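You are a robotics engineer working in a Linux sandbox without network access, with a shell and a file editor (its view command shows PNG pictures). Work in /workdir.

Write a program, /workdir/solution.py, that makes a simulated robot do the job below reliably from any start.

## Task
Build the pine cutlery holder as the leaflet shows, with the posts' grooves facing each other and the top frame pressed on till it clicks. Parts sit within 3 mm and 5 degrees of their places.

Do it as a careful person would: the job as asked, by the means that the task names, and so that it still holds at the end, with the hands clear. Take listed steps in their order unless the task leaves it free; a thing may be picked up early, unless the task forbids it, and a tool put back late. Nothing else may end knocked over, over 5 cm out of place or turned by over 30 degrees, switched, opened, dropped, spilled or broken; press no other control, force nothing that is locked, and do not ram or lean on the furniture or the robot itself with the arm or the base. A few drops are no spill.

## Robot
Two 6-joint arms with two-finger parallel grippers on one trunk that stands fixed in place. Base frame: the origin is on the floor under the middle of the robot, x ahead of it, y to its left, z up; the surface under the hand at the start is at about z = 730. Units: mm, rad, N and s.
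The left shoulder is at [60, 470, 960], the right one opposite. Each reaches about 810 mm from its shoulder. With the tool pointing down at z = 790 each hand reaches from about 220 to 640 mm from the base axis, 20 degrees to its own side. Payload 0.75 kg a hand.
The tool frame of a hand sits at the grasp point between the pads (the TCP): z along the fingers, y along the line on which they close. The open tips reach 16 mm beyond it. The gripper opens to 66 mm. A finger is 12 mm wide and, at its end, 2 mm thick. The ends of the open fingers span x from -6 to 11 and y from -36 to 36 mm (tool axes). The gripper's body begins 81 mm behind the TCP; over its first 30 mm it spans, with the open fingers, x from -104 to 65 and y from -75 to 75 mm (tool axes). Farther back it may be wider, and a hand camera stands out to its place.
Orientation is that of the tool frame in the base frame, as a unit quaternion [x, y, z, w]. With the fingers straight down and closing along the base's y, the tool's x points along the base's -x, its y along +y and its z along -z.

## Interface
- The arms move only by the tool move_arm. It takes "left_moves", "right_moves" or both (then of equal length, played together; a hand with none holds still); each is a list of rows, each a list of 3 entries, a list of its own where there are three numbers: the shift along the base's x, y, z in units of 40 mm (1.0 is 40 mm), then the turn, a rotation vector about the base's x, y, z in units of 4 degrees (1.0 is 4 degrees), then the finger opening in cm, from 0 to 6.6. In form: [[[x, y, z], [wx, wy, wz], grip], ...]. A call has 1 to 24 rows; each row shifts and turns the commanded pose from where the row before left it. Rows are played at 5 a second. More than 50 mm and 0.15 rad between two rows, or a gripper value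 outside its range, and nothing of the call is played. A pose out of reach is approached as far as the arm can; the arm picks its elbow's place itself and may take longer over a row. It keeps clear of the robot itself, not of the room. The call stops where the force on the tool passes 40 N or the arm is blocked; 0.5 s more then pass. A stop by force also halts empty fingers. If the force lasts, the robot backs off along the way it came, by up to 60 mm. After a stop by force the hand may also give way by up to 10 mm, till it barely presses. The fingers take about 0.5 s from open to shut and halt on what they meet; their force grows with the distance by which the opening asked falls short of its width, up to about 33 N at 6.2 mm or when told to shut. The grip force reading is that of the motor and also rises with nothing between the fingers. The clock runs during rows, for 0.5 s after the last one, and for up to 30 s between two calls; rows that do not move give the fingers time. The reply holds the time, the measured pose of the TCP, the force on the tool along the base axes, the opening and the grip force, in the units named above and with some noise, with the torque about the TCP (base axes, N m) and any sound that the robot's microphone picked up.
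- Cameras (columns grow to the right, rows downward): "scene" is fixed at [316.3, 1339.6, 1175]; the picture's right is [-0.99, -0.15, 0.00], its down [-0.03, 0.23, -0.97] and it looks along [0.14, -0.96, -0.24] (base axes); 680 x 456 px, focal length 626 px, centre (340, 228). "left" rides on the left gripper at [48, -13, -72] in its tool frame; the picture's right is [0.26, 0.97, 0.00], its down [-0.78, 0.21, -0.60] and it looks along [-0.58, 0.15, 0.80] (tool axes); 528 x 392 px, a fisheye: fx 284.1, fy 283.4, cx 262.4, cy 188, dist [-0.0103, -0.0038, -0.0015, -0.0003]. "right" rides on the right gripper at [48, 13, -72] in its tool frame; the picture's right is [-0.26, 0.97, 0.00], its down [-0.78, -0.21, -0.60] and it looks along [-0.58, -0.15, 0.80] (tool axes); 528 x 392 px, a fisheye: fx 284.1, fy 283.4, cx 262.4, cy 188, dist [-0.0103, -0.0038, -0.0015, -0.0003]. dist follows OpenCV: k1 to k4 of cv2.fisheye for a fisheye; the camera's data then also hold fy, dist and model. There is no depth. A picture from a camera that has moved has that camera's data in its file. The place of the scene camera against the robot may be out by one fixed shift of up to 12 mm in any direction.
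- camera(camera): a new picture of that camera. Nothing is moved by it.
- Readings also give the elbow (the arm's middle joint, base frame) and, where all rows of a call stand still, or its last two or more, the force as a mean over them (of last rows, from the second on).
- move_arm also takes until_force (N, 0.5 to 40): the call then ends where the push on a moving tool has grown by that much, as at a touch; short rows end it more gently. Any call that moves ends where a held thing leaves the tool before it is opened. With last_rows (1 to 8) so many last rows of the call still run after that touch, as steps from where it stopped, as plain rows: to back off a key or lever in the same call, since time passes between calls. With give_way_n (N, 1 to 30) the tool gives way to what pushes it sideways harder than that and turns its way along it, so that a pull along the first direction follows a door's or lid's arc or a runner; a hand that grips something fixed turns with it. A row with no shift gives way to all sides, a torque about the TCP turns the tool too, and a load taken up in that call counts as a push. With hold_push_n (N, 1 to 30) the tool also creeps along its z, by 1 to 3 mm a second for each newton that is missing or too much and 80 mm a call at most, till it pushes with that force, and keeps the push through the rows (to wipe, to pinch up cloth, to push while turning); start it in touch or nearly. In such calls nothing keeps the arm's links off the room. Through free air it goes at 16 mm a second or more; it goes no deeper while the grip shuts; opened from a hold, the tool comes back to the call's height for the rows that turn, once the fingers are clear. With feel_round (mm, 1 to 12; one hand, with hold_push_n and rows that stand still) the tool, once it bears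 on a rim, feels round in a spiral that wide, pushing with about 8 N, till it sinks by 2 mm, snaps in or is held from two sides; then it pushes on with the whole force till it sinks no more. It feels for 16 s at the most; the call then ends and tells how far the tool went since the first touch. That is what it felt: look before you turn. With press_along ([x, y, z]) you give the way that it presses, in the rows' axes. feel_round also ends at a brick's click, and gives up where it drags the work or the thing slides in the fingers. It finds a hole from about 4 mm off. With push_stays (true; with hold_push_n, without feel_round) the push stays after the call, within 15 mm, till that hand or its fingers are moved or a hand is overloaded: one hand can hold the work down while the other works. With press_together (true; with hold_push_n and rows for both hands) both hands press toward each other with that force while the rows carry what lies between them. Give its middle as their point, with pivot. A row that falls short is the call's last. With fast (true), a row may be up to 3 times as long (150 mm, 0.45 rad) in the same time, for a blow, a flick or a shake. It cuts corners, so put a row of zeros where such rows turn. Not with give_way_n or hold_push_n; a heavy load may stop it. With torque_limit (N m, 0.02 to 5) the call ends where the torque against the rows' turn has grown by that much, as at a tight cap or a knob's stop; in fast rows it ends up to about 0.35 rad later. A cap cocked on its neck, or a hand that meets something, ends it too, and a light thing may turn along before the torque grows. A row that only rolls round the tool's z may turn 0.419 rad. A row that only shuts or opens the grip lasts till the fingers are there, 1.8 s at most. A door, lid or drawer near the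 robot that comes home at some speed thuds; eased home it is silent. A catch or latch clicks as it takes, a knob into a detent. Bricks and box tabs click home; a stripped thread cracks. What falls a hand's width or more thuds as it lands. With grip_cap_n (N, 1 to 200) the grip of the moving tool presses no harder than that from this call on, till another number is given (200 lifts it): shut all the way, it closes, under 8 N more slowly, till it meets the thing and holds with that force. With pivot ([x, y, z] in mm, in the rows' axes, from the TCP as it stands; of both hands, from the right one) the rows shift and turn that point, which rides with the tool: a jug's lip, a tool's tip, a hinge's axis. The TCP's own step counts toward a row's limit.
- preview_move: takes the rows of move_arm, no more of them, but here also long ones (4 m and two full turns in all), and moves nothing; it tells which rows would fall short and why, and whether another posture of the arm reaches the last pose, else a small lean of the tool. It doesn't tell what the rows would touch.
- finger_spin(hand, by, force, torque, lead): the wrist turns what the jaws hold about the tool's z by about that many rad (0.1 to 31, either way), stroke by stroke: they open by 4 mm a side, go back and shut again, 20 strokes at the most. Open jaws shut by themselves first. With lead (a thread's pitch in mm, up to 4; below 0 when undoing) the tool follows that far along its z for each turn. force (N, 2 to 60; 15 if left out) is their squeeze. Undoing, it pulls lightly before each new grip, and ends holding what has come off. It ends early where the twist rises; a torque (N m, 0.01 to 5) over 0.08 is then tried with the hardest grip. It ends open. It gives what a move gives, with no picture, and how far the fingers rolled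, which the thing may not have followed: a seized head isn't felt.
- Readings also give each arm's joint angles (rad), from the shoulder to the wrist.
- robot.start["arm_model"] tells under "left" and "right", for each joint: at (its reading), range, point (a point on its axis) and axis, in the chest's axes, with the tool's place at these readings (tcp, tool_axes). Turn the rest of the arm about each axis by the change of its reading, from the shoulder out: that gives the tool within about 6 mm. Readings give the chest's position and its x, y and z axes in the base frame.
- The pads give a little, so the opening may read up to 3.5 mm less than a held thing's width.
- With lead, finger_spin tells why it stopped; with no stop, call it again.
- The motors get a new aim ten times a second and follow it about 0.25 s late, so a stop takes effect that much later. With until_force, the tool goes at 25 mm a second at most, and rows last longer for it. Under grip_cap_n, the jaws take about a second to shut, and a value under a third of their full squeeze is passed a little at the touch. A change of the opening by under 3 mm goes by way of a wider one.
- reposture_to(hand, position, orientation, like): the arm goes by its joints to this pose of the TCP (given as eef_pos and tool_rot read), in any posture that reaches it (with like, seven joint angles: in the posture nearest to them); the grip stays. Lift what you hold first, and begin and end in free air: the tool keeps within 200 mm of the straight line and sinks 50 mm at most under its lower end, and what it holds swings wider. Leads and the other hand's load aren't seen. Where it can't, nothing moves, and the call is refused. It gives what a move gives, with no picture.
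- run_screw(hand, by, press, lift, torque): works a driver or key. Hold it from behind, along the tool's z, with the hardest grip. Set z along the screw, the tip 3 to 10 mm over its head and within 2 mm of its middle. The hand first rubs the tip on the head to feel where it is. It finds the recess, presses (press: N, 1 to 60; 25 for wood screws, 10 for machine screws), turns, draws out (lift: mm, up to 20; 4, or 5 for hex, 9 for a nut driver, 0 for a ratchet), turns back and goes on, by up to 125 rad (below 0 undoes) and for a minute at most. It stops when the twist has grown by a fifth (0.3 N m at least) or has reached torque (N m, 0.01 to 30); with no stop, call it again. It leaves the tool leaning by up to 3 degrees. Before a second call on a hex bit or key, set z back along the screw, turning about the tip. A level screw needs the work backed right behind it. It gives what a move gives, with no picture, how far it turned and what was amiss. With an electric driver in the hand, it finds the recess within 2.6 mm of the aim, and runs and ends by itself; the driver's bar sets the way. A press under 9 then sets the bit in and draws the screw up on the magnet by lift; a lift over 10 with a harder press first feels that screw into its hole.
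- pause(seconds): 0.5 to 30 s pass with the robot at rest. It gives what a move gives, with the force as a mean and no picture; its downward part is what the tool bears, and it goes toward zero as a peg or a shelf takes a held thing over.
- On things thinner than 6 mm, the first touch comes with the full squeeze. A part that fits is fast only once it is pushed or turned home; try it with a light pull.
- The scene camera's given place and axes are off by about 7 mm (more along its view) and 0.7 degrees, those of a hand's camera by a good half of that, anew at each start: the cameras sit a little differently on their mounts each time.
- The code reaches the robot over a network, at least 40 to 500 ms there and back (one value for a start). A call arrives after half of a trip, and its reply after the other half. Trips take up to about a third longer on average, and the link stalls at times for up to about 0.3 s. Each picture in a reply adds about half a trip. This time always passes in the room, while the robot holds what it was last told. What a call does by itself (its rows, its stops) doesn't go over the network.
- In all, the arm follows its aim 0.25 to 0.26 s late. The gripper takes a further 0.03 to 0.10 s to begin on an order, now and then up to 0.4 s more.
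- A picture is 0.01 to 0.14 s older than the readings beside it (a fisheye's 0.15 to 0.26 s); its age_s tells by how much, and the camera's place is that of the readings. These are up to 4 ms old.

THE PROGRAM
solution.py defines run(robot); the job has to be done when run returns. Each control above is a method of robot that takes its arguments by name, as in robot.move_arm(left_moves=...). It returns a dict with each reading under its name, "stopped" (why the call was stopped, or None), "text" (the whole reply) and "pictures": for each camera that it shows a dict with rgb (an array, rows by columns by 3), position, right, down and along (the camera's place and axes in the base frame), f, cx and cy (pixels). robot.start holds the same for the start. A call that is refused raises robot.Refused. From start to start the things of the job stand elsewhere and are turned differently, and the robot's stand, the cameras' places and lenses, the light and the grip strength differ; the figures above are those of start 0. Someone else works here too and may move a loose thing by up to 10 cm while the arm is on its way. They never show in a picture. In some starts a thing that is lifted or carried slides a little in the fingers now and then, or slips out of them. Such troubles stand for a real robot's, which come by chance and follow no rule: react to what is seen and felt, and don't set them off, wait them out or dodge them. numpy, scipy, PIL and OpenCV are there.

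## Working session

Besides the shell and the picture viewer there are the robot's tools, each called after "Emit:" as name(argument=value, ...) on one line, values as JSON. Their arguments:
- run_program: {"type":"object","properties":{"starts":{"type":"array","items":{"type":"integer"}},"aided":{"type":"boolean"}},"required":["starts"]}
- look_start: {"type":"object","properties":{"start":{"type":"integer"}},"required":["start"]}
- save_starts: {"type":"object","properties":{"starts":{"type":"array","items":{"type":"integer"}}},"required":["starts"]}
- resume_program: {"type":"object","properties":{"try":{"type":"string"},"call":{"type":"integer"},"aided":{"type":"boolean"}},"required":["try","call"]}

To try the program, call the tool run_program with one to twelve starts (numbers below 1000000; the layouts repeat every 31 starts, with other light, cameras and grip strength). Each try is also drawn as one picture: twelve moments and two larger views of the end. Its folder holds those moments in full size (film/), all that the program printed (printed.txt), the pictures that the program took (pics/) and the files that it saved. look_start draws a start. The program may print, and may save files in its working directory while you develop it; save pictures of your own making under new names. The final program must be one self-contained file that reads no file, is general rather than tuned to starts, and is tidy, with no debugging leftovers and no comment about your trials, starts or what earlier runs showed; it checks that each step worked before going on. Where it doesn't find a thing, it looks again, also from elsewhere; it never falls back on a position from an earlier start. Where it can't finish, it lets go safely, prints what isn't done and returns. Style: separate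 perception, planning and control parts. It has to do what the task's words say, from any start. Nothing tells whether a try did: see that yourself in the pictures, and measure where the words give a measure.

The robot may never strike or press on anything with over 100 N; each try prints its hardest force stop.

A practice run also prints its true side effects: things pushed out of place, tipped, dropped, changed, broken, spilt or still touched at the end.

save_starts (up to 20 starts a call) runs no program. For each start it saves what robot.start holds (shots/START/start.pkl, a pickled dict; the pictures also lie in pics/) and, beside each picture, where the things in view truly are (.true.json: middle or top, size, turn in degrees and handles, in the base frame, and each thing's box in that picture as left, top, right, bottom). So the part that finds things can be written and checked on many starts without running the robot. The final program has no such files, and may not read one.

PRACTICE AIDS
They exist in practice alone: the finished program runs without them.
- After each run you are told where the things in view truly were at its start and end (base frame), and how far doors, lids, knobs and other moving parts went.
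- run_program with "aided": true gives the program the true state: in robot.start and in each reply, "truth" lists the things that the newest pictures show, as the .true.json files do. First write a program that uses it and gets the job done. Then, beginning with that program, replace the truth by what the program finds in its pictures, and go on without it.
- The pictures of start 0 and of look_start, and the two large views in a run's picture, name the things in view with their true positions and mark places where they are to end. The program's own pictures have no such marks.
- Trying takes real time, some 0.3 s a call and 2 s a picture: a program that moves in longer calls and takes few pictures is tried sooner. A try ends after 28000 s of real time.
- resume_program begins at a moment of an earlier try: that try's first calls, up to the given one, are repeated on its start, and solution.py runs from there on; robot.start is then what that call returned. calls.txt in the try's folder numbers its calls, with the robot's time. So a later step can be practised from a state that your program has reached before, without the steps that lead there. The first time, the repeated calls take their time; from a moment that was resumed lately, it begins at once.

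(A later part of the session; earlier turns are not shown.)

View /workdir/view/a.png

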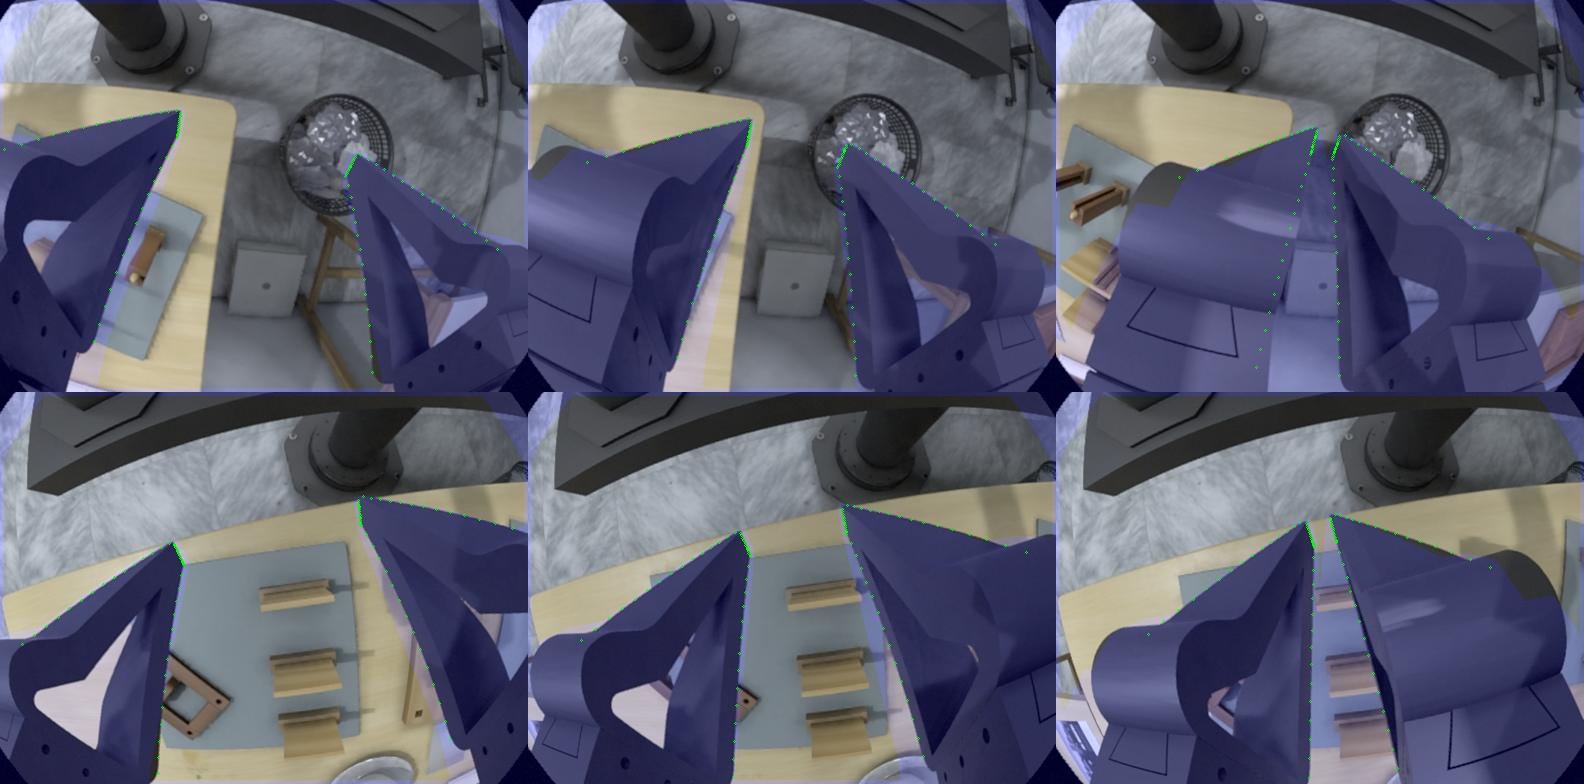

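```bash
cd /workdir; ls; ls dev dev/src runs; wc -l dev/src/*.py; cat dev/src/a_geometry.py dev/src/b_kit.py
```

```text
dev
pics
runs
shots
solution.py
start0
view
dev:
__pycache__
an1.py
an2.py
an3.py
build.py
kin.py
kit0.py
lib.py
overview.py
ps1.pkl
ps2.pkl
sheet.py
show.py
simple.py
src
startposes.pkl
t1.py
t10.py
t11.py
t12.py
t2.py
t3.py
t4.py
t5.py
t6.py
t7.py
t8.py
t9.py
tools.py
vis0.py
x1.py
zoom.py

dev/src:
a_geometry.py
b_kit.py
c_perception.py
e_control.py

runs:
002_start1
004_start0
005_start0
006_start0
007_start0
008_start0
008_start24
009_start0
009_start16
010_start0
010_start16
  142 dev/src/a_geometry.py
  155 dev/src/b_kit.py
  408 dev/src/c_perception.py
  112 dev/src/e_control.py
  817 total
"""Builds the pine cutlery holder: four posts, two wide panels, three narrow panels, the top frame.

Parts of this file: geometry, the kit's shapes, perception, planning, control, and the job itself.
Units are mm, rad and N; poses are 4 x 4 matrices in the robot's base frame unless said otherwise.
"""
import itertools

import cv2
import numpy as np
from scipy.spatial.transform import Rotation

# ======================================================================================
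# Geometry
# ======================================================================================

SIDES = ('left', 'right')
OTHER = {'left': 'right', 'right': 'left'}
SIGN = {'left': 1, 'right': -1}
X, Y, Z = np.eye(3)
DEG = np.pi / 180


def turn(vector):
    return Rotation.from_rotvec(vector).as_matrix()


def turn_vector(matrix):
    return Rotation.from_matrix(matrix).as_rotvec()


def about_y(angle):
    c, s = np.cos(angle), np.sin(angle)
    return np.array([[c, 0, s], [0, 1, 0], [-s, 0, c]])


def about_z(angle):
    c, s = np.cos(angle), np.sin(angle)
    return np.array([[c, -s, 0], [s, c, 0], [0, 0, 1]])


def pose(position=(0, 0, 0), rotation=np.eye(3)):
    result = np.eye(4)
    result[:3, :3], result[:3, 3] = rotation, position
    return result


def upright(x, y, z, yaw=0.0):
    return pose((x, y, z), about_z(yaw))


def nudge(step):
    """The pose (or poses) made of a shift and a rotation vector."""
    step = np.asarray(step, float)
    result = np.tile(np.eye(4), step.shape[:-1] + (1, 1))
    result[..., :3, :3], result[..., :3, 3] = turn(step[..., 3:]), step[..., :3]
    return result


def invert(frame):
    return pose(-frame[:3, :3].T @ frame[:3, 3], frame[:3, :3].T)


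def carry(frame, points):
    return points @ np.swapaxes(frame[..., :3, :3], -1, -2) + (frame[:, None, :3, 3] if frame.ndim == 3 else frame[:3, 3])


def raised(frame, height):
    return pose(Z * height) @ frame


def yaw_of(frame):
    return np.arctan2(frame[1, 0], frame[0, 0])


def tilt_of(frame):
    return np.arccos(np.clip(frame[2, 2], -1, 1))


def wrap(angle, period=2 * np.pi):
    return (angle + period / 2) % period - period / 2


def blend(first, second, share):
    """The pose that lies that share of the straight way from the first to the second."""
    rotation = turn(share * turn_vector(second[:3, :3] @ first[:3, :3].T)) @ first[:3, :3]
    return pose(first[:3, 3] + share * (second[:3, 3] - first[:3, 3]), rotation)


def twists_of(frame):
    """How shifts along and turns about a frame's axes move the space: columns of (velocity at 0, spin)."""
    axes = frame[:3, :3]
    return np.block([[axes, np.cross(frame[:3, 3], axes.T).T], [np.zeros((3, 3)), axes]])


def hand_pose(position, heading=0.0, lean=0.0):
    """Fingers down, closing across the heading, their tips leaning forward along it."""
    return pose(position, about_z(heading) @ about_y(np.pi - lean))


SHOULDER = {side: np.array([60.0, 470.0 * SIGN[side], 960.0]) for side in SIDES}
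UPPER_ARM, FOREARM, HAND = np.array([60.0, 0.0, 300.0]), 300.0, 200.0


def arm_chain(side, joints):
    """The tool's pose, and each joint's axis and a point on it."""
    s = -SIGN[side]
    upper = about_z(s * joints[0]) @ about_y(joints[1])
    elbow = SHOULDER[side] + upper @ UPPER_ARM
    fore = upper @ about_y(joints[2])
    wrist = elbow + FOREARM * fore[:, 2]
    hand = fore @ about_z(s * joints[3]) @ about_y(joints[4])
    axes = np.array([s * Z, upper[:, 1], upper[:, 1], s * fore[:, 2], hand[:, 1], s * hand[:, 2]])
    points = np.array([SHOULDER[side], SHOULDER[side], elbow, wrist, wrist, wrist])
    return pose(wrist + HAND * hand[:, 2], hand @ about_z(s * joints[5])), axes, points


def tool_at(side, joints):
    return arm_chain(side, joints)[0]


def joints_for(side, tool):
    """The joint angles, elbow up, that put the tool there; None where it is out of reach."""
    s = -SIGN[side]
    wrist = tool[:3, 3] - HAND * tool[:3, 2] - SHOULDER[side]
    out, upper, crook = np.hypot(*wrist[:2]), np.linalg.norm(UPPER_ARM), np.arctan2(UPPER_ARM[0], UPPER_ARM[2])
    cosine = (wrist @ wrist - upper ** 2 - FOREARM ** 2) / (2 * upper * FOREARM)
    if abs(cosine) > 1:
        return None
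    waist, bend = np.arctan2(wrist[1], wrist[0]), np.arccos(cosine)
    shoulder = np.arctan2(out, wrist[2]) - np.arctan2(FOREARM * np.sin(bend), upper + FOREARM * cosine) - crook
    rest = (about_z(waist) @ about_y(shoulder + bend + crook)).T @ tool[:3, :3]
    return np.array([s * waist, shoulder, bend + crook, s * np.arctan2(rest[1, 2], rest[0, 2]),
                     np.arccos(np.clip(rest[2, 2], -1, 1)), s * np.arctan2(rest[2, 1], -rest[2, 0])])


def camera_mount(side):
    """The hand camera's nominal pose in the tool frame (x right, y down, z along its view)."""
    s = SIGN[side]
    axes = np.array([[.2567 * s, .9665, 0], [-.775, .2058 * s, -.5975], [-.5775, .1533 * s, .8018]]).T
    return pose((48.5, -12.7 * s, -73.0), turn(turn_vector(axes)))


# ======================================================================================
# The kit's and the gripper's shapes
# ======================================================================================

PINE, WALNUT, GREY, RACK = 1, 2, 3, 4
TABLE_Z, BOARD_THICKNESS, BASE_THICKNESS = 730.0, 8.0, 20.0
HOLE_X, HOLE_Y = 62.0, 37.0
TENON, POST_TOP, DOWEL_TOP, PANEL_HEIGHT = 13.0, 101.0, 109.0, 87.5


class Shape:
    """A rigid thing made of boxes (x0, x1, y0, y1, z0, z1, material), as the cameras see it.

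    Its edges are sampled as points with directions, grouped in short runs; its faces as spots with
    a material. Round holes add rings of edge; blanks are boxes that hide things but show no edges.
    """

    def __init__(self, boxes, step=2.0, rings=(), blanks=()):
        self.low, self.high = self.corners(boxes)
        self.materials = np.array([box[6] for box in boxes])
        lines = self.straight_edges(step) + [self.ring(*ring) for ring in rings]
        self.points = np.concatenate([points for points, _ in lines])
        self.directions = np.concatenate([directions for _, directions in lines])
        self.line = np.concatenate([np.full(len(points), k) for k, (points, _) in enumerate(lines)])
        bits = np.concatenate([np.arange(len(points)) // (4 if np.ptp(directions, axis=0).max() == 0 else 2)
                               for points, directions in lines])
        self.run = np.unique(self.line * 1000 + bits, return_inverse=True)[1]
        self.spots, self.spot_materials = self.face_spots(4 * step)
        self.low, self.high = self.corners(list(boxes) + list(blanks))

    @staticmethod
    def corners(boxes):
        spans = np.array([box[:6] for box in boxes], float).reshape(-1, 3, 2)
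        return spans.min(2), spans.max(2)

    def material_at(self, points):
        inside = ((points[:, None] > self.low) & (points[:, None] < self.high)).all(2)
        return (inside * self.materials).max(1)

    def straight_edges(self, step):
        """The pieces of the boxes' edges along which the surface folds or changes its material."""
        lines = []
        for a, along in enumerate(np.eye(3)):
            first, second = np.roll(along, 1), np.roll(along, 2)
            places = {(u, v) for low, high in zip(self.low, self.high)
                      for u in (low @ first, high @ first) for v in (low @ second, high @ second)}
            stations = np.arange(self.low[:, a].min() + .513 * step, self.high[:, a].max() - .3 * step, step)
            for u, v in sorted(places):
                points = u * first + v * second + stations[:, None] * along
                around = np.array([self.material_at(points + .05 * (i * first + j * second))
                                   for i in (-1, 1) for j in (-1, 1)])
                solid = (around > 0).sum(0)
                shows = (solid % 2 == 1) | ((solid == 2) & (2 * around.max(0) != around.sum(0)))
                if shows.sum() > 1:
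                    lines.append((points[shows], np.tile(along, (shows.sum(), 1))))
        return lines

    @staticmethod
    def ring(centre, radius):
        angles = np.arange(20) * np.pi / 10
        outward = np.c_[np.cos(angles), np.sin(angles), 0 * angles]
        return np.array(centre) + radius * outward, np.cross(Z, outward)

    def face_spots(self, step):
        spots, materials = [], []
        for low, high, material in zip(self.low, self.high, self.materials):
            counts = np.maximum(1, np.round((high - low) / step)).astype(int)
            grids = [low[a] + (np.arange(counts[a]) + .5) / counts[a] * (high[a] - low[a]) for a in range(3)]
            for a, face in [(a, face) for a in range(3) for face in (low[a] - .02, high[a] + .02)]:
                points = np.array(list(itertools.product(*[[face] if b == a else grids[b] for b in range(3)])))
                points = points[(self.material_at(points) == 0) & (points[:, 2] > 0)]
                spots.append(points)
                materials.append(np.full(len(points), material))
        return np.concatenate(spots), np.concatenate(materials)

    def hides(self, eye, points):
        """Which points (in this shape's frame) it hides from the eye."""
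        rays = points - eye
        rays[np.abs(rays) < 1e-9] = 1e-9
        first, second = (self.low + .08 - eye) / rays[:, None], (self.high - .08 - eye) / rays[:, None]
        enter, leave = np.minimum(first, second).max(2), np.maximum(first, second).min(2)
        return ((enter < leave) & (enter < 1) & (leave > 0)).any(1)

    def distance(self, points):
        """How far the points (in this shape's frame) are from it."""
        gaps = np.maximum(0, np.maximum(self.low - points[:, None], points[:, None] - self.high))
        return np.sqrt((gaps ** 2).sum(2).min(1))


def holed_base(half=5.7):
    x0, x1, y0, y1 = HOLE_X - half, HOLE_X + half, HOLE_Y - half, HOLE_Y + half
    slabs = [(-80, 80, -y0, y0), (-80, 80, y1, 55), (-80, 80, -55, -y1)]
    slabs += [(u, v, s * y0, s * y1) for s in (-1, 1) for u, v in ((-80, -x1), (-x0, x0), (x1, 80))]
    return [slab + (0, BASE_THICKNESS, PINE) for slab in slabs] + [(-80, 80, -55, 55, 0, 6, PINE)]


BASE = Shape(holed_base())
# A post's grooves open to its own +x and +y.
POST = Shape([box + (TENON, POST_TOP, WALNUT) for box in
              ((-9, 3.9, -9, 3.9), (3.9, 9, -9, -3.5), (-9, -3.5, 3.9, 9), (3.5, 9, 3.5, 9))]
             + [(-5, 5, -5, 5, 0, TENON, PINE)], step=1.5, blanks=[(-4, 4, -4, 4, POST_TOP, DOWEL_TOP)])
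# A wide panel's ribs stand out to its own +y.
WIDE_PANEL = Shape([(-57.5, 57.5, -3, 3, 0, PANEL_HEIGHT, PINE)]
                   + [(s * 3.5, s * 8.3, 3, 8, 0, 77.5, WALNUT) for s in (-1, 1)])
NARROW_PANEL = Shape([(-32.5, 32.5, -3, 3, 0, PANEL_HEIGHT, PINE)])
FRAME = Shape([box + (0, 10, WALNUT) for s in (-1, 1) for box in ((-73, 73, s * 27, s * 47), (s * 53, s * 73, -27, 27))]
              + [(-6, 6, -27, 27, 0, 28, WALNUT)],
              rings=[((i * HOLE_X, j * HOLE_Y, 10), 4.0) for i in (-1, 1) for j in (-1, 1)])

# How the kit comes packed: each part's shape and its (x, y, yaw) on its board.
POST_RACK = [(POST, x, -85, yaw * DEG) for x, yaw in ((-100, 90), (-34, 0), (32, -90), (98, 90))] \
    + [(WIDE_PANEL, 0, y, np.pi) for y in (0, 85)]
PANEL_RACK = [(NARROW_PANEL, -75, y, 0) for y in (-85, 0, 85)]


def board_with(rack):
    holders = []
    for shape, x, y, _ in rack:
        half_x, half_y, top = {POST: (13, 13, 21), WIDE_PANEL: (50, 10, 26), NARROW_PANEL: (39, 10, 26)}[shape]
        holders.append((x - half_x, x + half_x, y - half_y, y + half_y, BOARD_THICKNESS, top))
    shape = Shape([(-145, 145, -135, 135, 0, BOARD_THICKNESS, GREY)], step=4.0, blanks=holders)
    free = shape.distance(shape.spots + 4 * Z) > 3
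    shape.spots, shape.spot_materials = shape.spots[free], shape.spot_materials[free]
    return shape


POST_BOARD, PANEL_BOARD = board_with(POST_RACK), board_with(PANEL_RACK)

# A finger in the tool frame, with y counted outward from its pad: convex pieces, and the straight
# edges that its own hand's camera sees against the background.
FINGER_PIECES = [
    np.array([(-1.5, 0, 16), (8, 0, 16), (8.5, 2, 16), (-1.5, 2, 16), (-26, 7, -53), (-26, 30, -50), (17, 5.5, -38), (19.7, 26, -39)]),
    np.array([(x, y, z) for x, z in ((14, -35), (21, -38), (26.5, -46), (26.5, -60), (14, -60)) for y in (6, 30)]),
    np.array(list(itertools.product((-26, 24), (7, 30), (-53, -81))))]
FINGER_EDGES = [((-1.05, 0, 16.07), (-26.12, 6.97, -52.64)), ((7.81, 0, 16.2), (-1.75, -.1, 15.87)),
                ((8.54, 1.9, 16.72), (19.7, 26.23, -38.98))]
# The rest of the gripper: its body with the bracket, and the camera.
HAND_PIECES = [np.array(list(itertools.product((-45, 45), (-75, 75), (-81, -111)))),
               np.array(list(itertools.product((-125, -45), (-35, 35), (-81, -135)))),
               np.array(list(itertools.product((-35, 35), (-35, 35), (-111, -230)))),
               np.array(list(itertools.product((35, 70), (-32, 32), (-66, -111))))]


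def gripper_pieces(opening):
    fingers = [(piece + Y * opening / 2) * (1, s, 1) for piece in FINGER_PIECES for s in (-1, 1)]
    return fingers, HAND_PIECES


def between_corners(piece, count):
    """Points on the lines between all corners of a convex piece."""
    first, second = np.triu_indices(len(piece), 1)
    shares = np.linspace(0, 1, count)[:, None, None]
    return (piece[first] * shares + piece[second] * (1 - shares)).reshape(-1, 3)
```

```bash
cd /workdir; cat dev/src/c_perception.py
```

```text
# ======================================================================================
# Perception
# ======================================================================================


def read_joints(reply, side):
    return joints_for(side, pose(reply[side + '_eef_pos'], Rotation.from_quat(reply[side + '_tool_rot']).as_matrix()))


class Picture:
    """One picture of a hand's camera, with the arms' readings at that moment."""

    def __init__(self, data, reply, side, white=None):
        self.side, self.rgb = side, data['rgb']
        self.focal, self.centre = np.array([data['f'], data['fy']]), np.array([data['cx'], data['cy']])
        self.distortion = data['dist']
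        self.joints = {s: read_joints(reply, s) for s in SIDES}
        self.opening = {s: reply[s + '_grip_width'] for s in SIDES}
        self.smooth = cv2.GaussianBlur(self.rgb.astype(np.float32), (0, 0), .6)
        self.white = self.table_colour() if white is None else white
        self.clear = np.ones(self.rgb.shape[:2], bool)
        self.cues = {}

    def chroma(self):
        light = np.log(cv2.GaussianBlur(self.smooth, (0, 0), .8) + 4)
        return np.dstack([light[..., 0] - light[..., 1], light[..., 1] - light[..., 2]])

    def table_colour(self):
        """The chroma of the bright yellowish table top, against which the camera's colour cast is taken out."""
        chroma, green = self.chroma(), self.smooth[..., 1]
        yellowish = chroma[..., 1] > .18
        return np.median(chroma[yellowish & (green >= np.percentile(green[yellowish], 50))], axis=0) \
            if yellowish.mean() > .05 else None

    def project(self, points):
        """Pixels of points in the camera's frame."""
        off_axis = np.hypot(points[..., 0], points[..., 1]) + 1e-9
        angle = np.arctan2(off_axis, points[..., 2])
        square, k = np.minimum(angle * angle, 2), self.distortion
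        radius = angle * (1 + square * (k[0] + square * (k[1] + square * (k[2] + square * k[3]))))
        return points[..., :2] * (radius / off_axis)[..., None] * self.focal + self.centre

    def cells(self, pixels):
        height, width = self.clear.shape
        return np.clip(pixels[..., 1] + .5, 0, height - 1).astype(int), np.clip(pixels[..., 0] + .5, 0, width - 1).astype(int)

    def mask_out(self, pieces):
        """Marks what is not worth looking at: the picture's rim, and convex pieces (in the camera's frame)."""
        covered = np.zeros(self.clear.shape, np.uint8)
        for piece in pieces:
            points = between_corners(piece, 7)
            points = points[points[:, 2] > .2 * np.linalg.norm(points, axis=1)]
            if len(points) > 2:
                cv2.fillConvexPoly(covered, cv2.convexHull(self.project(points).round().astype(np.int32)), 1)
        covered[[0, -1]] = covered[:, [0, -1]] = 1
        rows, columns = np.indices(covered.shape)
        covered[np.hypot(columns - self.centre[0], rows - self.centre[1]) > 290] = 1
        self.clear, self.cues = cv2.dilate(covered, np.ones((7, 7))) == 0, {}

    def cue_maps(self, blur):
        """Per pixel: how strongly and which way an edge runs (2 maps), and how like each material it is (-1 to 1)."""
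        if 0 not in self.cues:
            light = np.log(self.smooth + 12)
            gx, gy = cv2.Sobel(light, -1, 1, 0) / 8, cv2.Sobel(light, -1, 0, 1) / 8
            energy = (gx * gx + gy * gy).sum(2) + .035 ** 2
            chroma = self.chroma() - (self.white if self.white is not None else (.07, .32))
            yellow = chroma[..., 1]
            red = chroma[..., 0] - .24 * yellow
            ramp = lambda value, width: np.clip(value / width, -1, 1)
            pine = np.minimum.reduce([ramp(red - .018, .015), ramp(.1 - red, .03), ramp(yellow + .08, .05)])
            grey = np.minimum(ramp(-.05 - red, .025), ramp(-.18 - yellow, .06))
            maps = [(gy * gy - gx * gx).sum(2) / energy, -2 * (gx * gy).sum(2) / energy,
                    pine, ramp(red - .1, .03), grey]
            self.cues[0] = (np.dstack(maps) * self.clear[..., None]).astype(np.float32)
        if blur not in self.cues:
            self.cues[blur] = cv2.GaussianBlur(self.cues[0], (0, 0), blur, borderType=cv2.BORDER_CONSTANT)
            self.cues[blur][..., :2] *= np.sqrt(blur)
        return self.cues[blur]

    def likeness(self, marks, frames, blur):
        """How well the picture bears out the marks, for each of the frames that carry them into the camera's."""
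        points, directions, spots, materials = marks
        maps, frames = self.cue_maps(blur), frames.astype(np.float32)
        pixels = self.project(carry(frames, points))
        run = self.project(carry(frames, points + directions)) - pixels
        u, v, edge = run[..., 0], run[..., 1], maps[self.cells(pixels)]
        along = (edge[..., 0] * (u * u - v * v) + edge[..., 1] * 2 * u * v) / (u * u + v * v + .05)
        return along.mean(1) + .5 * maps[self.cells(self.project(carry(frames, spots))) + (1 + materials,)].mean(1)

    def find_edges(self, points, directions, runs, reach, strong=12):
        """For each run of points (in the camera's frame), how far across it the picture's edge lies.

        Returns each run's first index, its middle, the pixels that it moves across itself for each mm
        along the camera's axes, the edge's offset in pixels, and how plain that edge is (0 to 1).
        """
        pixels = self.project(points)
        along = self.project(points + .1 * directions) - pixels
        length = np.linalg.norm(along, axis=1)
        along /= length[:, None] + 1e-9
        across = along[:, ::-1] * (-1, 1)
        gains = np.stack([((self.project(points + .05 * axis) - pixels) * across).sum(1) / .05 for axis in np.eye(3)], 1)
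        stations = np.arange(-reach - 1.5, reach + 1.6, .5)
        profile = 0
        for shift in (-.7, .7):
            grid = (pixels + shift * along)[:, None] + stations[:, None] * across[:, None]
            profile += cv2.remap(self.smooth, grid.astype(np.float32), None, cv2.INTER_CUBIC, borderMode=cv2.BORDER_REPLICATE) / 2
        first = np.flatnonzero(np.r_[True, np.diff(runs) != 0])
        count = np.diff(np.r_[first, len(runs)])
        mean = lambda values: (np.add.reduceat(values, first).T / count).T
        profile = np.maximum(mean(profile), 1)
        slope = np.linalg.norm(profile[:, 2:] - profile[:, :-2], axis=2)
        stations = stations[2:-2]
        peaks = (slope[:, 1:-1] >= slope[:, 2:]) & (slope[:, 1:-1] > slope[:, :-2])
        merit = peaks * np.minimum(slope[:, 1:-1], strong) * np.exp(-.5 * (stations / (.6 * reach)) ** 2)
        best, rows = merit.argmax(1), np.arange(len(first))
        before, top, after = (slope[rows, best + k] for k in range(3))
        offset = stations[best] + .25 * (before - after) / np.minimum(before - 2 * top + after, -1e-6)
        # The lens blurs light, not pixel values, so an edge seems to lie a little way into its dark side.
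        sides = [profile[rows, np.clip(best + 2 + k, 0, profile.shape[1] - 1)].sum(1) for k in (-3, 3)]
        offset += GLARE * (sides[1] - sides[0]) / (sides[1] + sides[0])
        plain = (merit.max(1) > 0) * np.clip((top - 2) / 6, 0, 1) * np.minimum(mean(length) * count * 4, 1)
        return first, mean(points), mean(gains), offset, plain


GLARE = 0.0


class Body:
    """Something with a pose: in the room (no parent), on another body, or on a hand (parent 'left' or 'right')."""

    def __init__(self, name, shape, slot):
        self.name, self.shape, self.slot = name, shape, slice(slot, slot + 6)
        self.parent, self.local, self.known = None, np.eye(4), False

    def root(self):
        return self.parent.root() if isinstance(self.parent, Body) else self


def spread(shift, height, tilt, yaw):
    """Standard deviations of a pose in its own frame, from mm and degrees."""
    return np.array([shift, shift, height, tilt * DEG, tilt * DEG, yaw * DEG])


class Scene:
    """Where everything is, kept by a Kalman filter that is fed with the edges in the hands' pictures.

    Besides the bodies' poses it keeps what the arms' readings miss: an offset for each joint, which
    drifts as the arm moves, and the way each camera sits on its hand.
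    """

    def __init__(self, joints):
        self.joints, self.joints_seen = dict(joints), dict(joints)
        self.offsets = {side: np.zeros(6) for side in SIDES}
        self.offset_slot = {side: slice(6 * k, 6 * k + 6) for k, side in enumerate(SIDES)}
        self.covariance = np.diag(np.tile([.01, .012, .015, .04, .04, .05], 2) ** 2)
        self.nodes, self.random = [], np.random.default_rng(0)
        self.cameras = {side: self.add(side + ' camera', None) for side in SIDES}
        for side, camera in self.cameras.items():
            self.put(camera, side, camera_mount(side), spread(2.5, 3.5, .35, .45))

    # ---- bookkeeping

    def add(self, name, shape):
        self.nodes.append(Body(name, shape, len(self.covariance)))
        self.covariance = np.pad(self.covariance, (0, 6))
        self.loosen(self.nodes[-1], np.ones(6))
        return self.nodes[-1]

    def put(self, body, parent, local, deviations):
        body.parent, body.local, body.known = parent, local, True
        self.covariance[body.slot] = self.covariance[:, body.slot] = 0
        self.loosen(body, deviations)

    def loosen(self, body, deviations):
        self.covariance[body.slot, body.slot] += np.diag(np.square(deviations) + 1e-10)

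    def hand_over(self, body, parent, deviations):
        self.put(body, parent, invert(self.pose(parent)) @ self.pose(body), deviations)

    def bodies(self):
        return [body for body in self.nodes if body.shape and body.known and body.root().known]

    def family(self, head):
        return [body for body in self.bodies() if body is head or body.parent is head]

    def save(self):
        return dict(self.offsets), [(node.parent, node.local, node.known) for node in self.nodes], self.covariance.copy()

    def restore(self, saved, step=None):
        """Goes back to saved poses, or to those moved by a step of the filter's state."""
        step = np.zeros(len(self.covariance)) if step is None else step
        self.offsets = {side: saved[0][side] + step[self.offset_slot[side]] for side in SIDES}
        for node, (parent, local, known) in zip(self.nodes, saved[1]):
            node.parent, node.local, node.known = parent, local @ nudge(step[node.slot]), known
        self.covariance = saved[2].copy()

    def pose(self, node, joints=None):
        """The true pose of a body or of a hand's tool."""
        if node is None:
            return np.eye(4)
        if node in SIDES:
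            return tool_at(node, (joints or self.joints)[node] + self.offsets[node])
        return self.pose(node.parent, joints) @ node.local

    def twists(self, node, joints):
        """How each entry of the filter's state moves a body or a tool."""
        if isinstance(node, Body):
            result = self.twists(node.parent, joints)
            result[:, node.slot] = twists_of(self.pose(node, joints))
            return result
        result = np.zeros((6, len(self.covariance)))
        if node:
            _, axes, points = arm_chain(node, joints[node] + self.offsets[node])
            result[:, self.offset_slot[node]] = np.c_[np.cross(points, axes), axes].T
        return result

    def sighting(self, picture, body):
        """A body's pose in a picture's camera frame, and how the filter's state moves it there."""
        camera = self.cameras[picture.side]
        to_camera = invert(self.pose(camera, picture.joints))
        motion = twists_of(to_camera) @ (self.twists(body, picture.joints) - self.twists(camera, picture.joints))
        return to_camera @ self.pose(body, picture.joints), motion

    # ---- what a picture should show

    def take_in(self, picture):
        """Lets the joints' offsets drift by the way the arms have come, and masks the grippers."""
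        for side in SIDES:
            travel = np.linalg.norm(picture.joints[side] - self.joints_seen[side])
            slot = self.offset_slot[side]
            self.covariance[slot, slot] += np.diag(np.square([.001, .002, .002, .003, .003, .003]) * (travel + .02))
        self.joints_seen = dict(picture.joints)
        self.mask(picture)

    def mask(self, picture):
        side, other = picture.side, OTHER[picture.side]
        own = [carry(invert(self.cameras[side].local), piece) for piece in gripper_pieces(picture.opening[side])[0]]
        to_camera = invert(self.pose(self.cameras[side], picture.joints)) @ self.pose(other, picture.joints)
        picture.mask_out(own + [carry(to_camera, piece) for piece in sum(gripper_pieces(picture.opening[other]), [])])

    def in_sight(self, picture, body, points):
        """The indices of those points on a body that the picture should show."""
        eye = self.pose(self.cameras[picture.side], picture.joints)
        points = carry(self.pose(body, picture.joints), points)
        index = np.flatnonzero(picture.clear[picture.cells(picture.project(carry(invert(eye), points)))])
        for other in self.bodies():
            if len(index):
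                to_other = invert(self.pose(other, picture.joints))
                index = index[~other.shape.hides(carry(to_other, eye[:3, 3]), carry(to_other, points[index]))]
        return index

    def marks(self, picture, bodies, frame, count=250, only_in_sight=True):
        """A sample of the bodies' edges and spots in the given frame, for Picture.likeness."""
        columns = [], [], [], []
        for body in bodies:
            shape, place = body.shape, invert(frame) @ self.pose(body, picture.joints)
            edges, spots = ((self.in_sight(picture, body, points) if only_in_sight else np.flatnonzero(points[:, 2] > 6.5))
                            for points in (shape.points, shape.spots))
            values = (carry(place, shape.points[edges]), shape.directions[edges] @ place[:3, :3].T,
                      carry(place, shape.spots[spots]), shape.spot_materials[spots])
            for column, value in zip(columns, values):
                column.append(value)
        points, directions, spots, materials = (np.concatenate(column) for column in columns)
        if min(len(points), len(spots)) < 8:
            return None
        some, few = self.random.permutation(len(points))[:count], self.random.permutation(len(spots))[:count]
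        return points[some].astype(np.float32), directions[some].astype(np.float32), spots[few].astype(np.float32), materials[few]

    # ---- fitting

    def rough_step(self, picture, bodies, step, covariance):
        """Where bodies that move as one may be too far off for the edge fit, searches the picture for them.

        The search keeps to what the covariance allows. Returns the step and covariance that result.
        """
        eye = self.pose(self.cameras[picture.side], picture.joints)
        marks = self.marks(picture, bodies, eye)
        if marks is None:
            return step, covariance
        middle = pose(marks[0].mean(0))
        motion = twists_of(invert(middle)) @ self.sighting(picture, bodies[0])[1]
        doubt = motion @ covariance @ motion.T + 1e-10 * np.eye(6)
        mean, scatter = np.zeros(6), 2 * doubt
        for attempt in range(14):
            trials = self.random.multivariate_normal(mean, scatter, 500 if attempt < 3 else 200, method='cholesky')
            frames = middle @ nudge(trials) @ invert(middle)
            wander = np.linalg.norm(picture.project(carry(frames[:40], marks[0][:40])).std(0), axis=1).mean()
            if wander < (2.0 if attempt == 0 else .8):
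                break
            merit = picture.likeness(marks, frames, 6 if wander > 12 else 3 if wander > 4 else 1.5)
            merit -= .004 * (trials @ np.linalg.inv(doubt) * trials).sum(1)
            best = trials[np.argsort(-merit)[:25]]
            mean, scatter = best.mean(0), .8 * np.cov(best.T) + .2 * scatter
        if attempt == 0:
            return step, covariance
        gain = covariance @ motion.T @ np.linalg.inv(doubt)
        return step + gain @ mean, covariance - .98 * gain @ doubt @ gain.T

    def edge_rows(self, picture, body, index, reach):
        """The filter's measurements for some of a body's edge points: Jacobian, offsets, plainness, precision."""
        shape = body.shape
        frame, motion = self.sighting(picture, body)
        first, middles, gains, offsets, plain = picture.find_edges(
            carry(frame, shape.points[index]), shape.directions[index] @ frame[:3, :3].T, shape.run[index], reach)
        lines = shape.line[index][first]
        variance = (.2 ** 2 + .1 ** 2 * (gains ** 2).sum(1)) * (1 + .4 * np.bincount(lines)[lines])
        return np.c_[gains, np.cross(middles, gains)] @ motion, offsets, plain, 1 / variance

    def finger_rows(self, picture, reach):
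        """The same for the edges of the camera's own open fingers, which tell how it sits on the hand."""
        shares = np.linspace(.15, .85, 16)[:, None]
        edges = [(np.array(edge) + Y * picture.opening[picture.side] / 2) * (1, s, 1) for edge in FINGER_EDGES for s in (-1, 1)]
        points = np.concatenate([a + shares * (b - a) for a, b in edges])
        directions = np.repeat([(b - a) / np.linalg.norm(b - a) for a, b in edges], len(shares), axis=0)
        camera = self.cameras[picture.side]
        frame = invert(camera.local)
        _, middles, gains, offsets, plain = picture.find_edges(
            carry(frame, points), directions @ frame[:3, :3].T, np.arange(len(points)) // 2, reach, strong=60)
        jacobian = np.zeros((len(offsets), len(self.covariance)))
        jacobian[:, camera.slot] = -np.c_[gains, np.cross(middles, gains)]
        return jacobian, offsets, plain, np.full(len(offsets), 1 / .7 ** 2)

    def settle(self, measure, reaches, step=None):
        """The filter's update, repeated with a shrinking reach while the model closes in on the edges."""
        saved, prior = self.save(), np.linalg.inv(self.covariance)
        step = np.zeros(len(prior)) if step is None else step
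        for reach in reaches:
            self.restore(saved, step)
            rows = measure(reach)
            if not rows:
                return
            jacobian, offsets, plain, precision = (np.concatenate(column) for column in zip(*rows))
            wanted = offsets + jacobian @ step
            for width in (.6, .35, .25, .25):
                weights = plain * precision / (1 + ((wanted - jacobian @ step) / (width * reach + .2)) ** 2) ** 2
                information = prior + jacobian.T @ (jacobian * weights[:, None])
                step = np.linalg.solve(information, jacobian.T @ (weights * wanted))
        self.restore(saved, step)
        covariance = np.linalg.inv(information)
        self.covariance = (covariance + covariance.T) / 2

    def fit(self, pictures, bodies):
        """Brings the estimate in line with what the pictures show of these bodies."""
        saved, step, covariance = self.save(), np.zeros(len(self.covariance)), self.covariance
        roots = sorted({body.root() for body in bodies}, key=lambda root: (np.trace(covariance[root.slot, root.slot]), root.name))
        for root, picture in itertools.product(roots, pictures):
            step, covariance = self.rough_step(picture, [body for body in bodies if body.root() is root], step, covariance)
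            self.restore(saved, step)
        shown = [(picture, body, self.in_sight(picture, body, body.shape.points)) for picture in pictures for body in bodies]
        self.restore(saved)
        self.settle(lambda reach: [self.edge_rows(*entry, reach) for entry in shown if len(entry[2]) > 3], (5, 3, 2, 2), step)

    def fit_mount(self, picture):
        self.settle(lambda reach: [self.finger_rows(picture, reach)], (20, 14, 8, 4, 2))
        self.mask(picture)

    def support(self, pictures, body):
        """How many runs of the body's edges are in sight, the share that is found, and how well its colour agrees."""
        found, tints = [np.zeros(0)], [np.zeros(0)]
        for picture in pictures:
            shape, frame = body.shape, self.sighting(picture, body)[0]
            edges, spots = self.in_sight(picture, body, shape.points), self.in_sight(picture, body, shape.spots)
            if len(edges) > 3:
                _, offsets, plain, _ = self.edge_rows(picture, body, edges, 2)
                found.append((np.abs(offsets) < .9) & (plain > .2))
            cells = picture.cells(picture.project(carry(frame, shape.spots[spots])))
            tints.append(picture.cue_maps(0)[cells + (1 + shape.spot_materials[spots],)] > 0)
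        found, tints = np.concatenate(found), np.concatenate(tints)
        return len(found), found.sum() / max(len(found), 1), tints.sum() / max(len(tints), 1)

    def candidates(self, pictures, body, centre, radius, yaws, grid, blur, count=3):
        """The likeliest upright poses of a body, with what stands on it, within a square about a centre."""
        self.put(body, None, pose(), np.ones(6))
        marks = self.marks(pictures[0], self.family(body), pose(), 120, only_in_sight=False)
        steps = np.arange(-radius, radius + 1, grid)
        shifts = np.array(list(itertools.product(steps, steps, [0]))) + centre
        frames, merits = [], []
        for yaw in yaws:
            batch = np.tile(pose(rotation=about_z(yaw)), (len(shifts), 1, 1))
            batch[:, :3, 3] = shifts
            frames.append(batch)
            merits.append(sum(picture.likeness(marks, invert(self.pose(self.cameras[picture.side], picture.joints)) @ batch, blur)
                              for picture in pictures))
        frames, merits, best = np.concatenate(frames), np.concatenate(merits), []
        for _ in range(count):
            best.append(frames[merits.argmax()])
            alike = np.abs(frames[:, :2, 0] @ best[-1][:2, 0]) > np.cos(20 * DEG)
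            merits[alike & (np.linalg.norm(frames[:, :2, 3] - best[-1][:2, 3], axis=1) < 3 * grid)] = -np.inf
        return best

    def locate(self, pictures, body, centre, radius, yaws, grid=8, blur=3):
        """Searches for a body that stands level near the centre. Tells whether the pictures bear it out."""
        saved, outcomes = self.save(), []
        for candidate in self.candidates(pictures, body, centre, radius, yaws, grid, blur):
            self.restore(saved)
            self.put(body, None, candidate, spread(.6 * grid, .3, .1, .5 * (yaws[1] - yaws[0]) / DEG))
            self.fit(pictures, self.family(body))
            runs, edges, tint = np.array([self.support(pictures, member) for member in self.family(body)]).T
            edges, tint = runs @ edges / max(runs.sum(), 1), runs @ tint / max(runs.sum(), 1)
            outcomes.append((edges + tint if runs.sum() > 40 else 0, self.save()))
            self.last = (runs.sum(), edges, tint)
            if outcomes[-1][0] > 1.55:
                break
        merit, outcome = max(outcomes, key=lambda outcome: outcome[0])
        self.restore(outcome if merit > 1.3 else saved)
        return merit > 1.3
```

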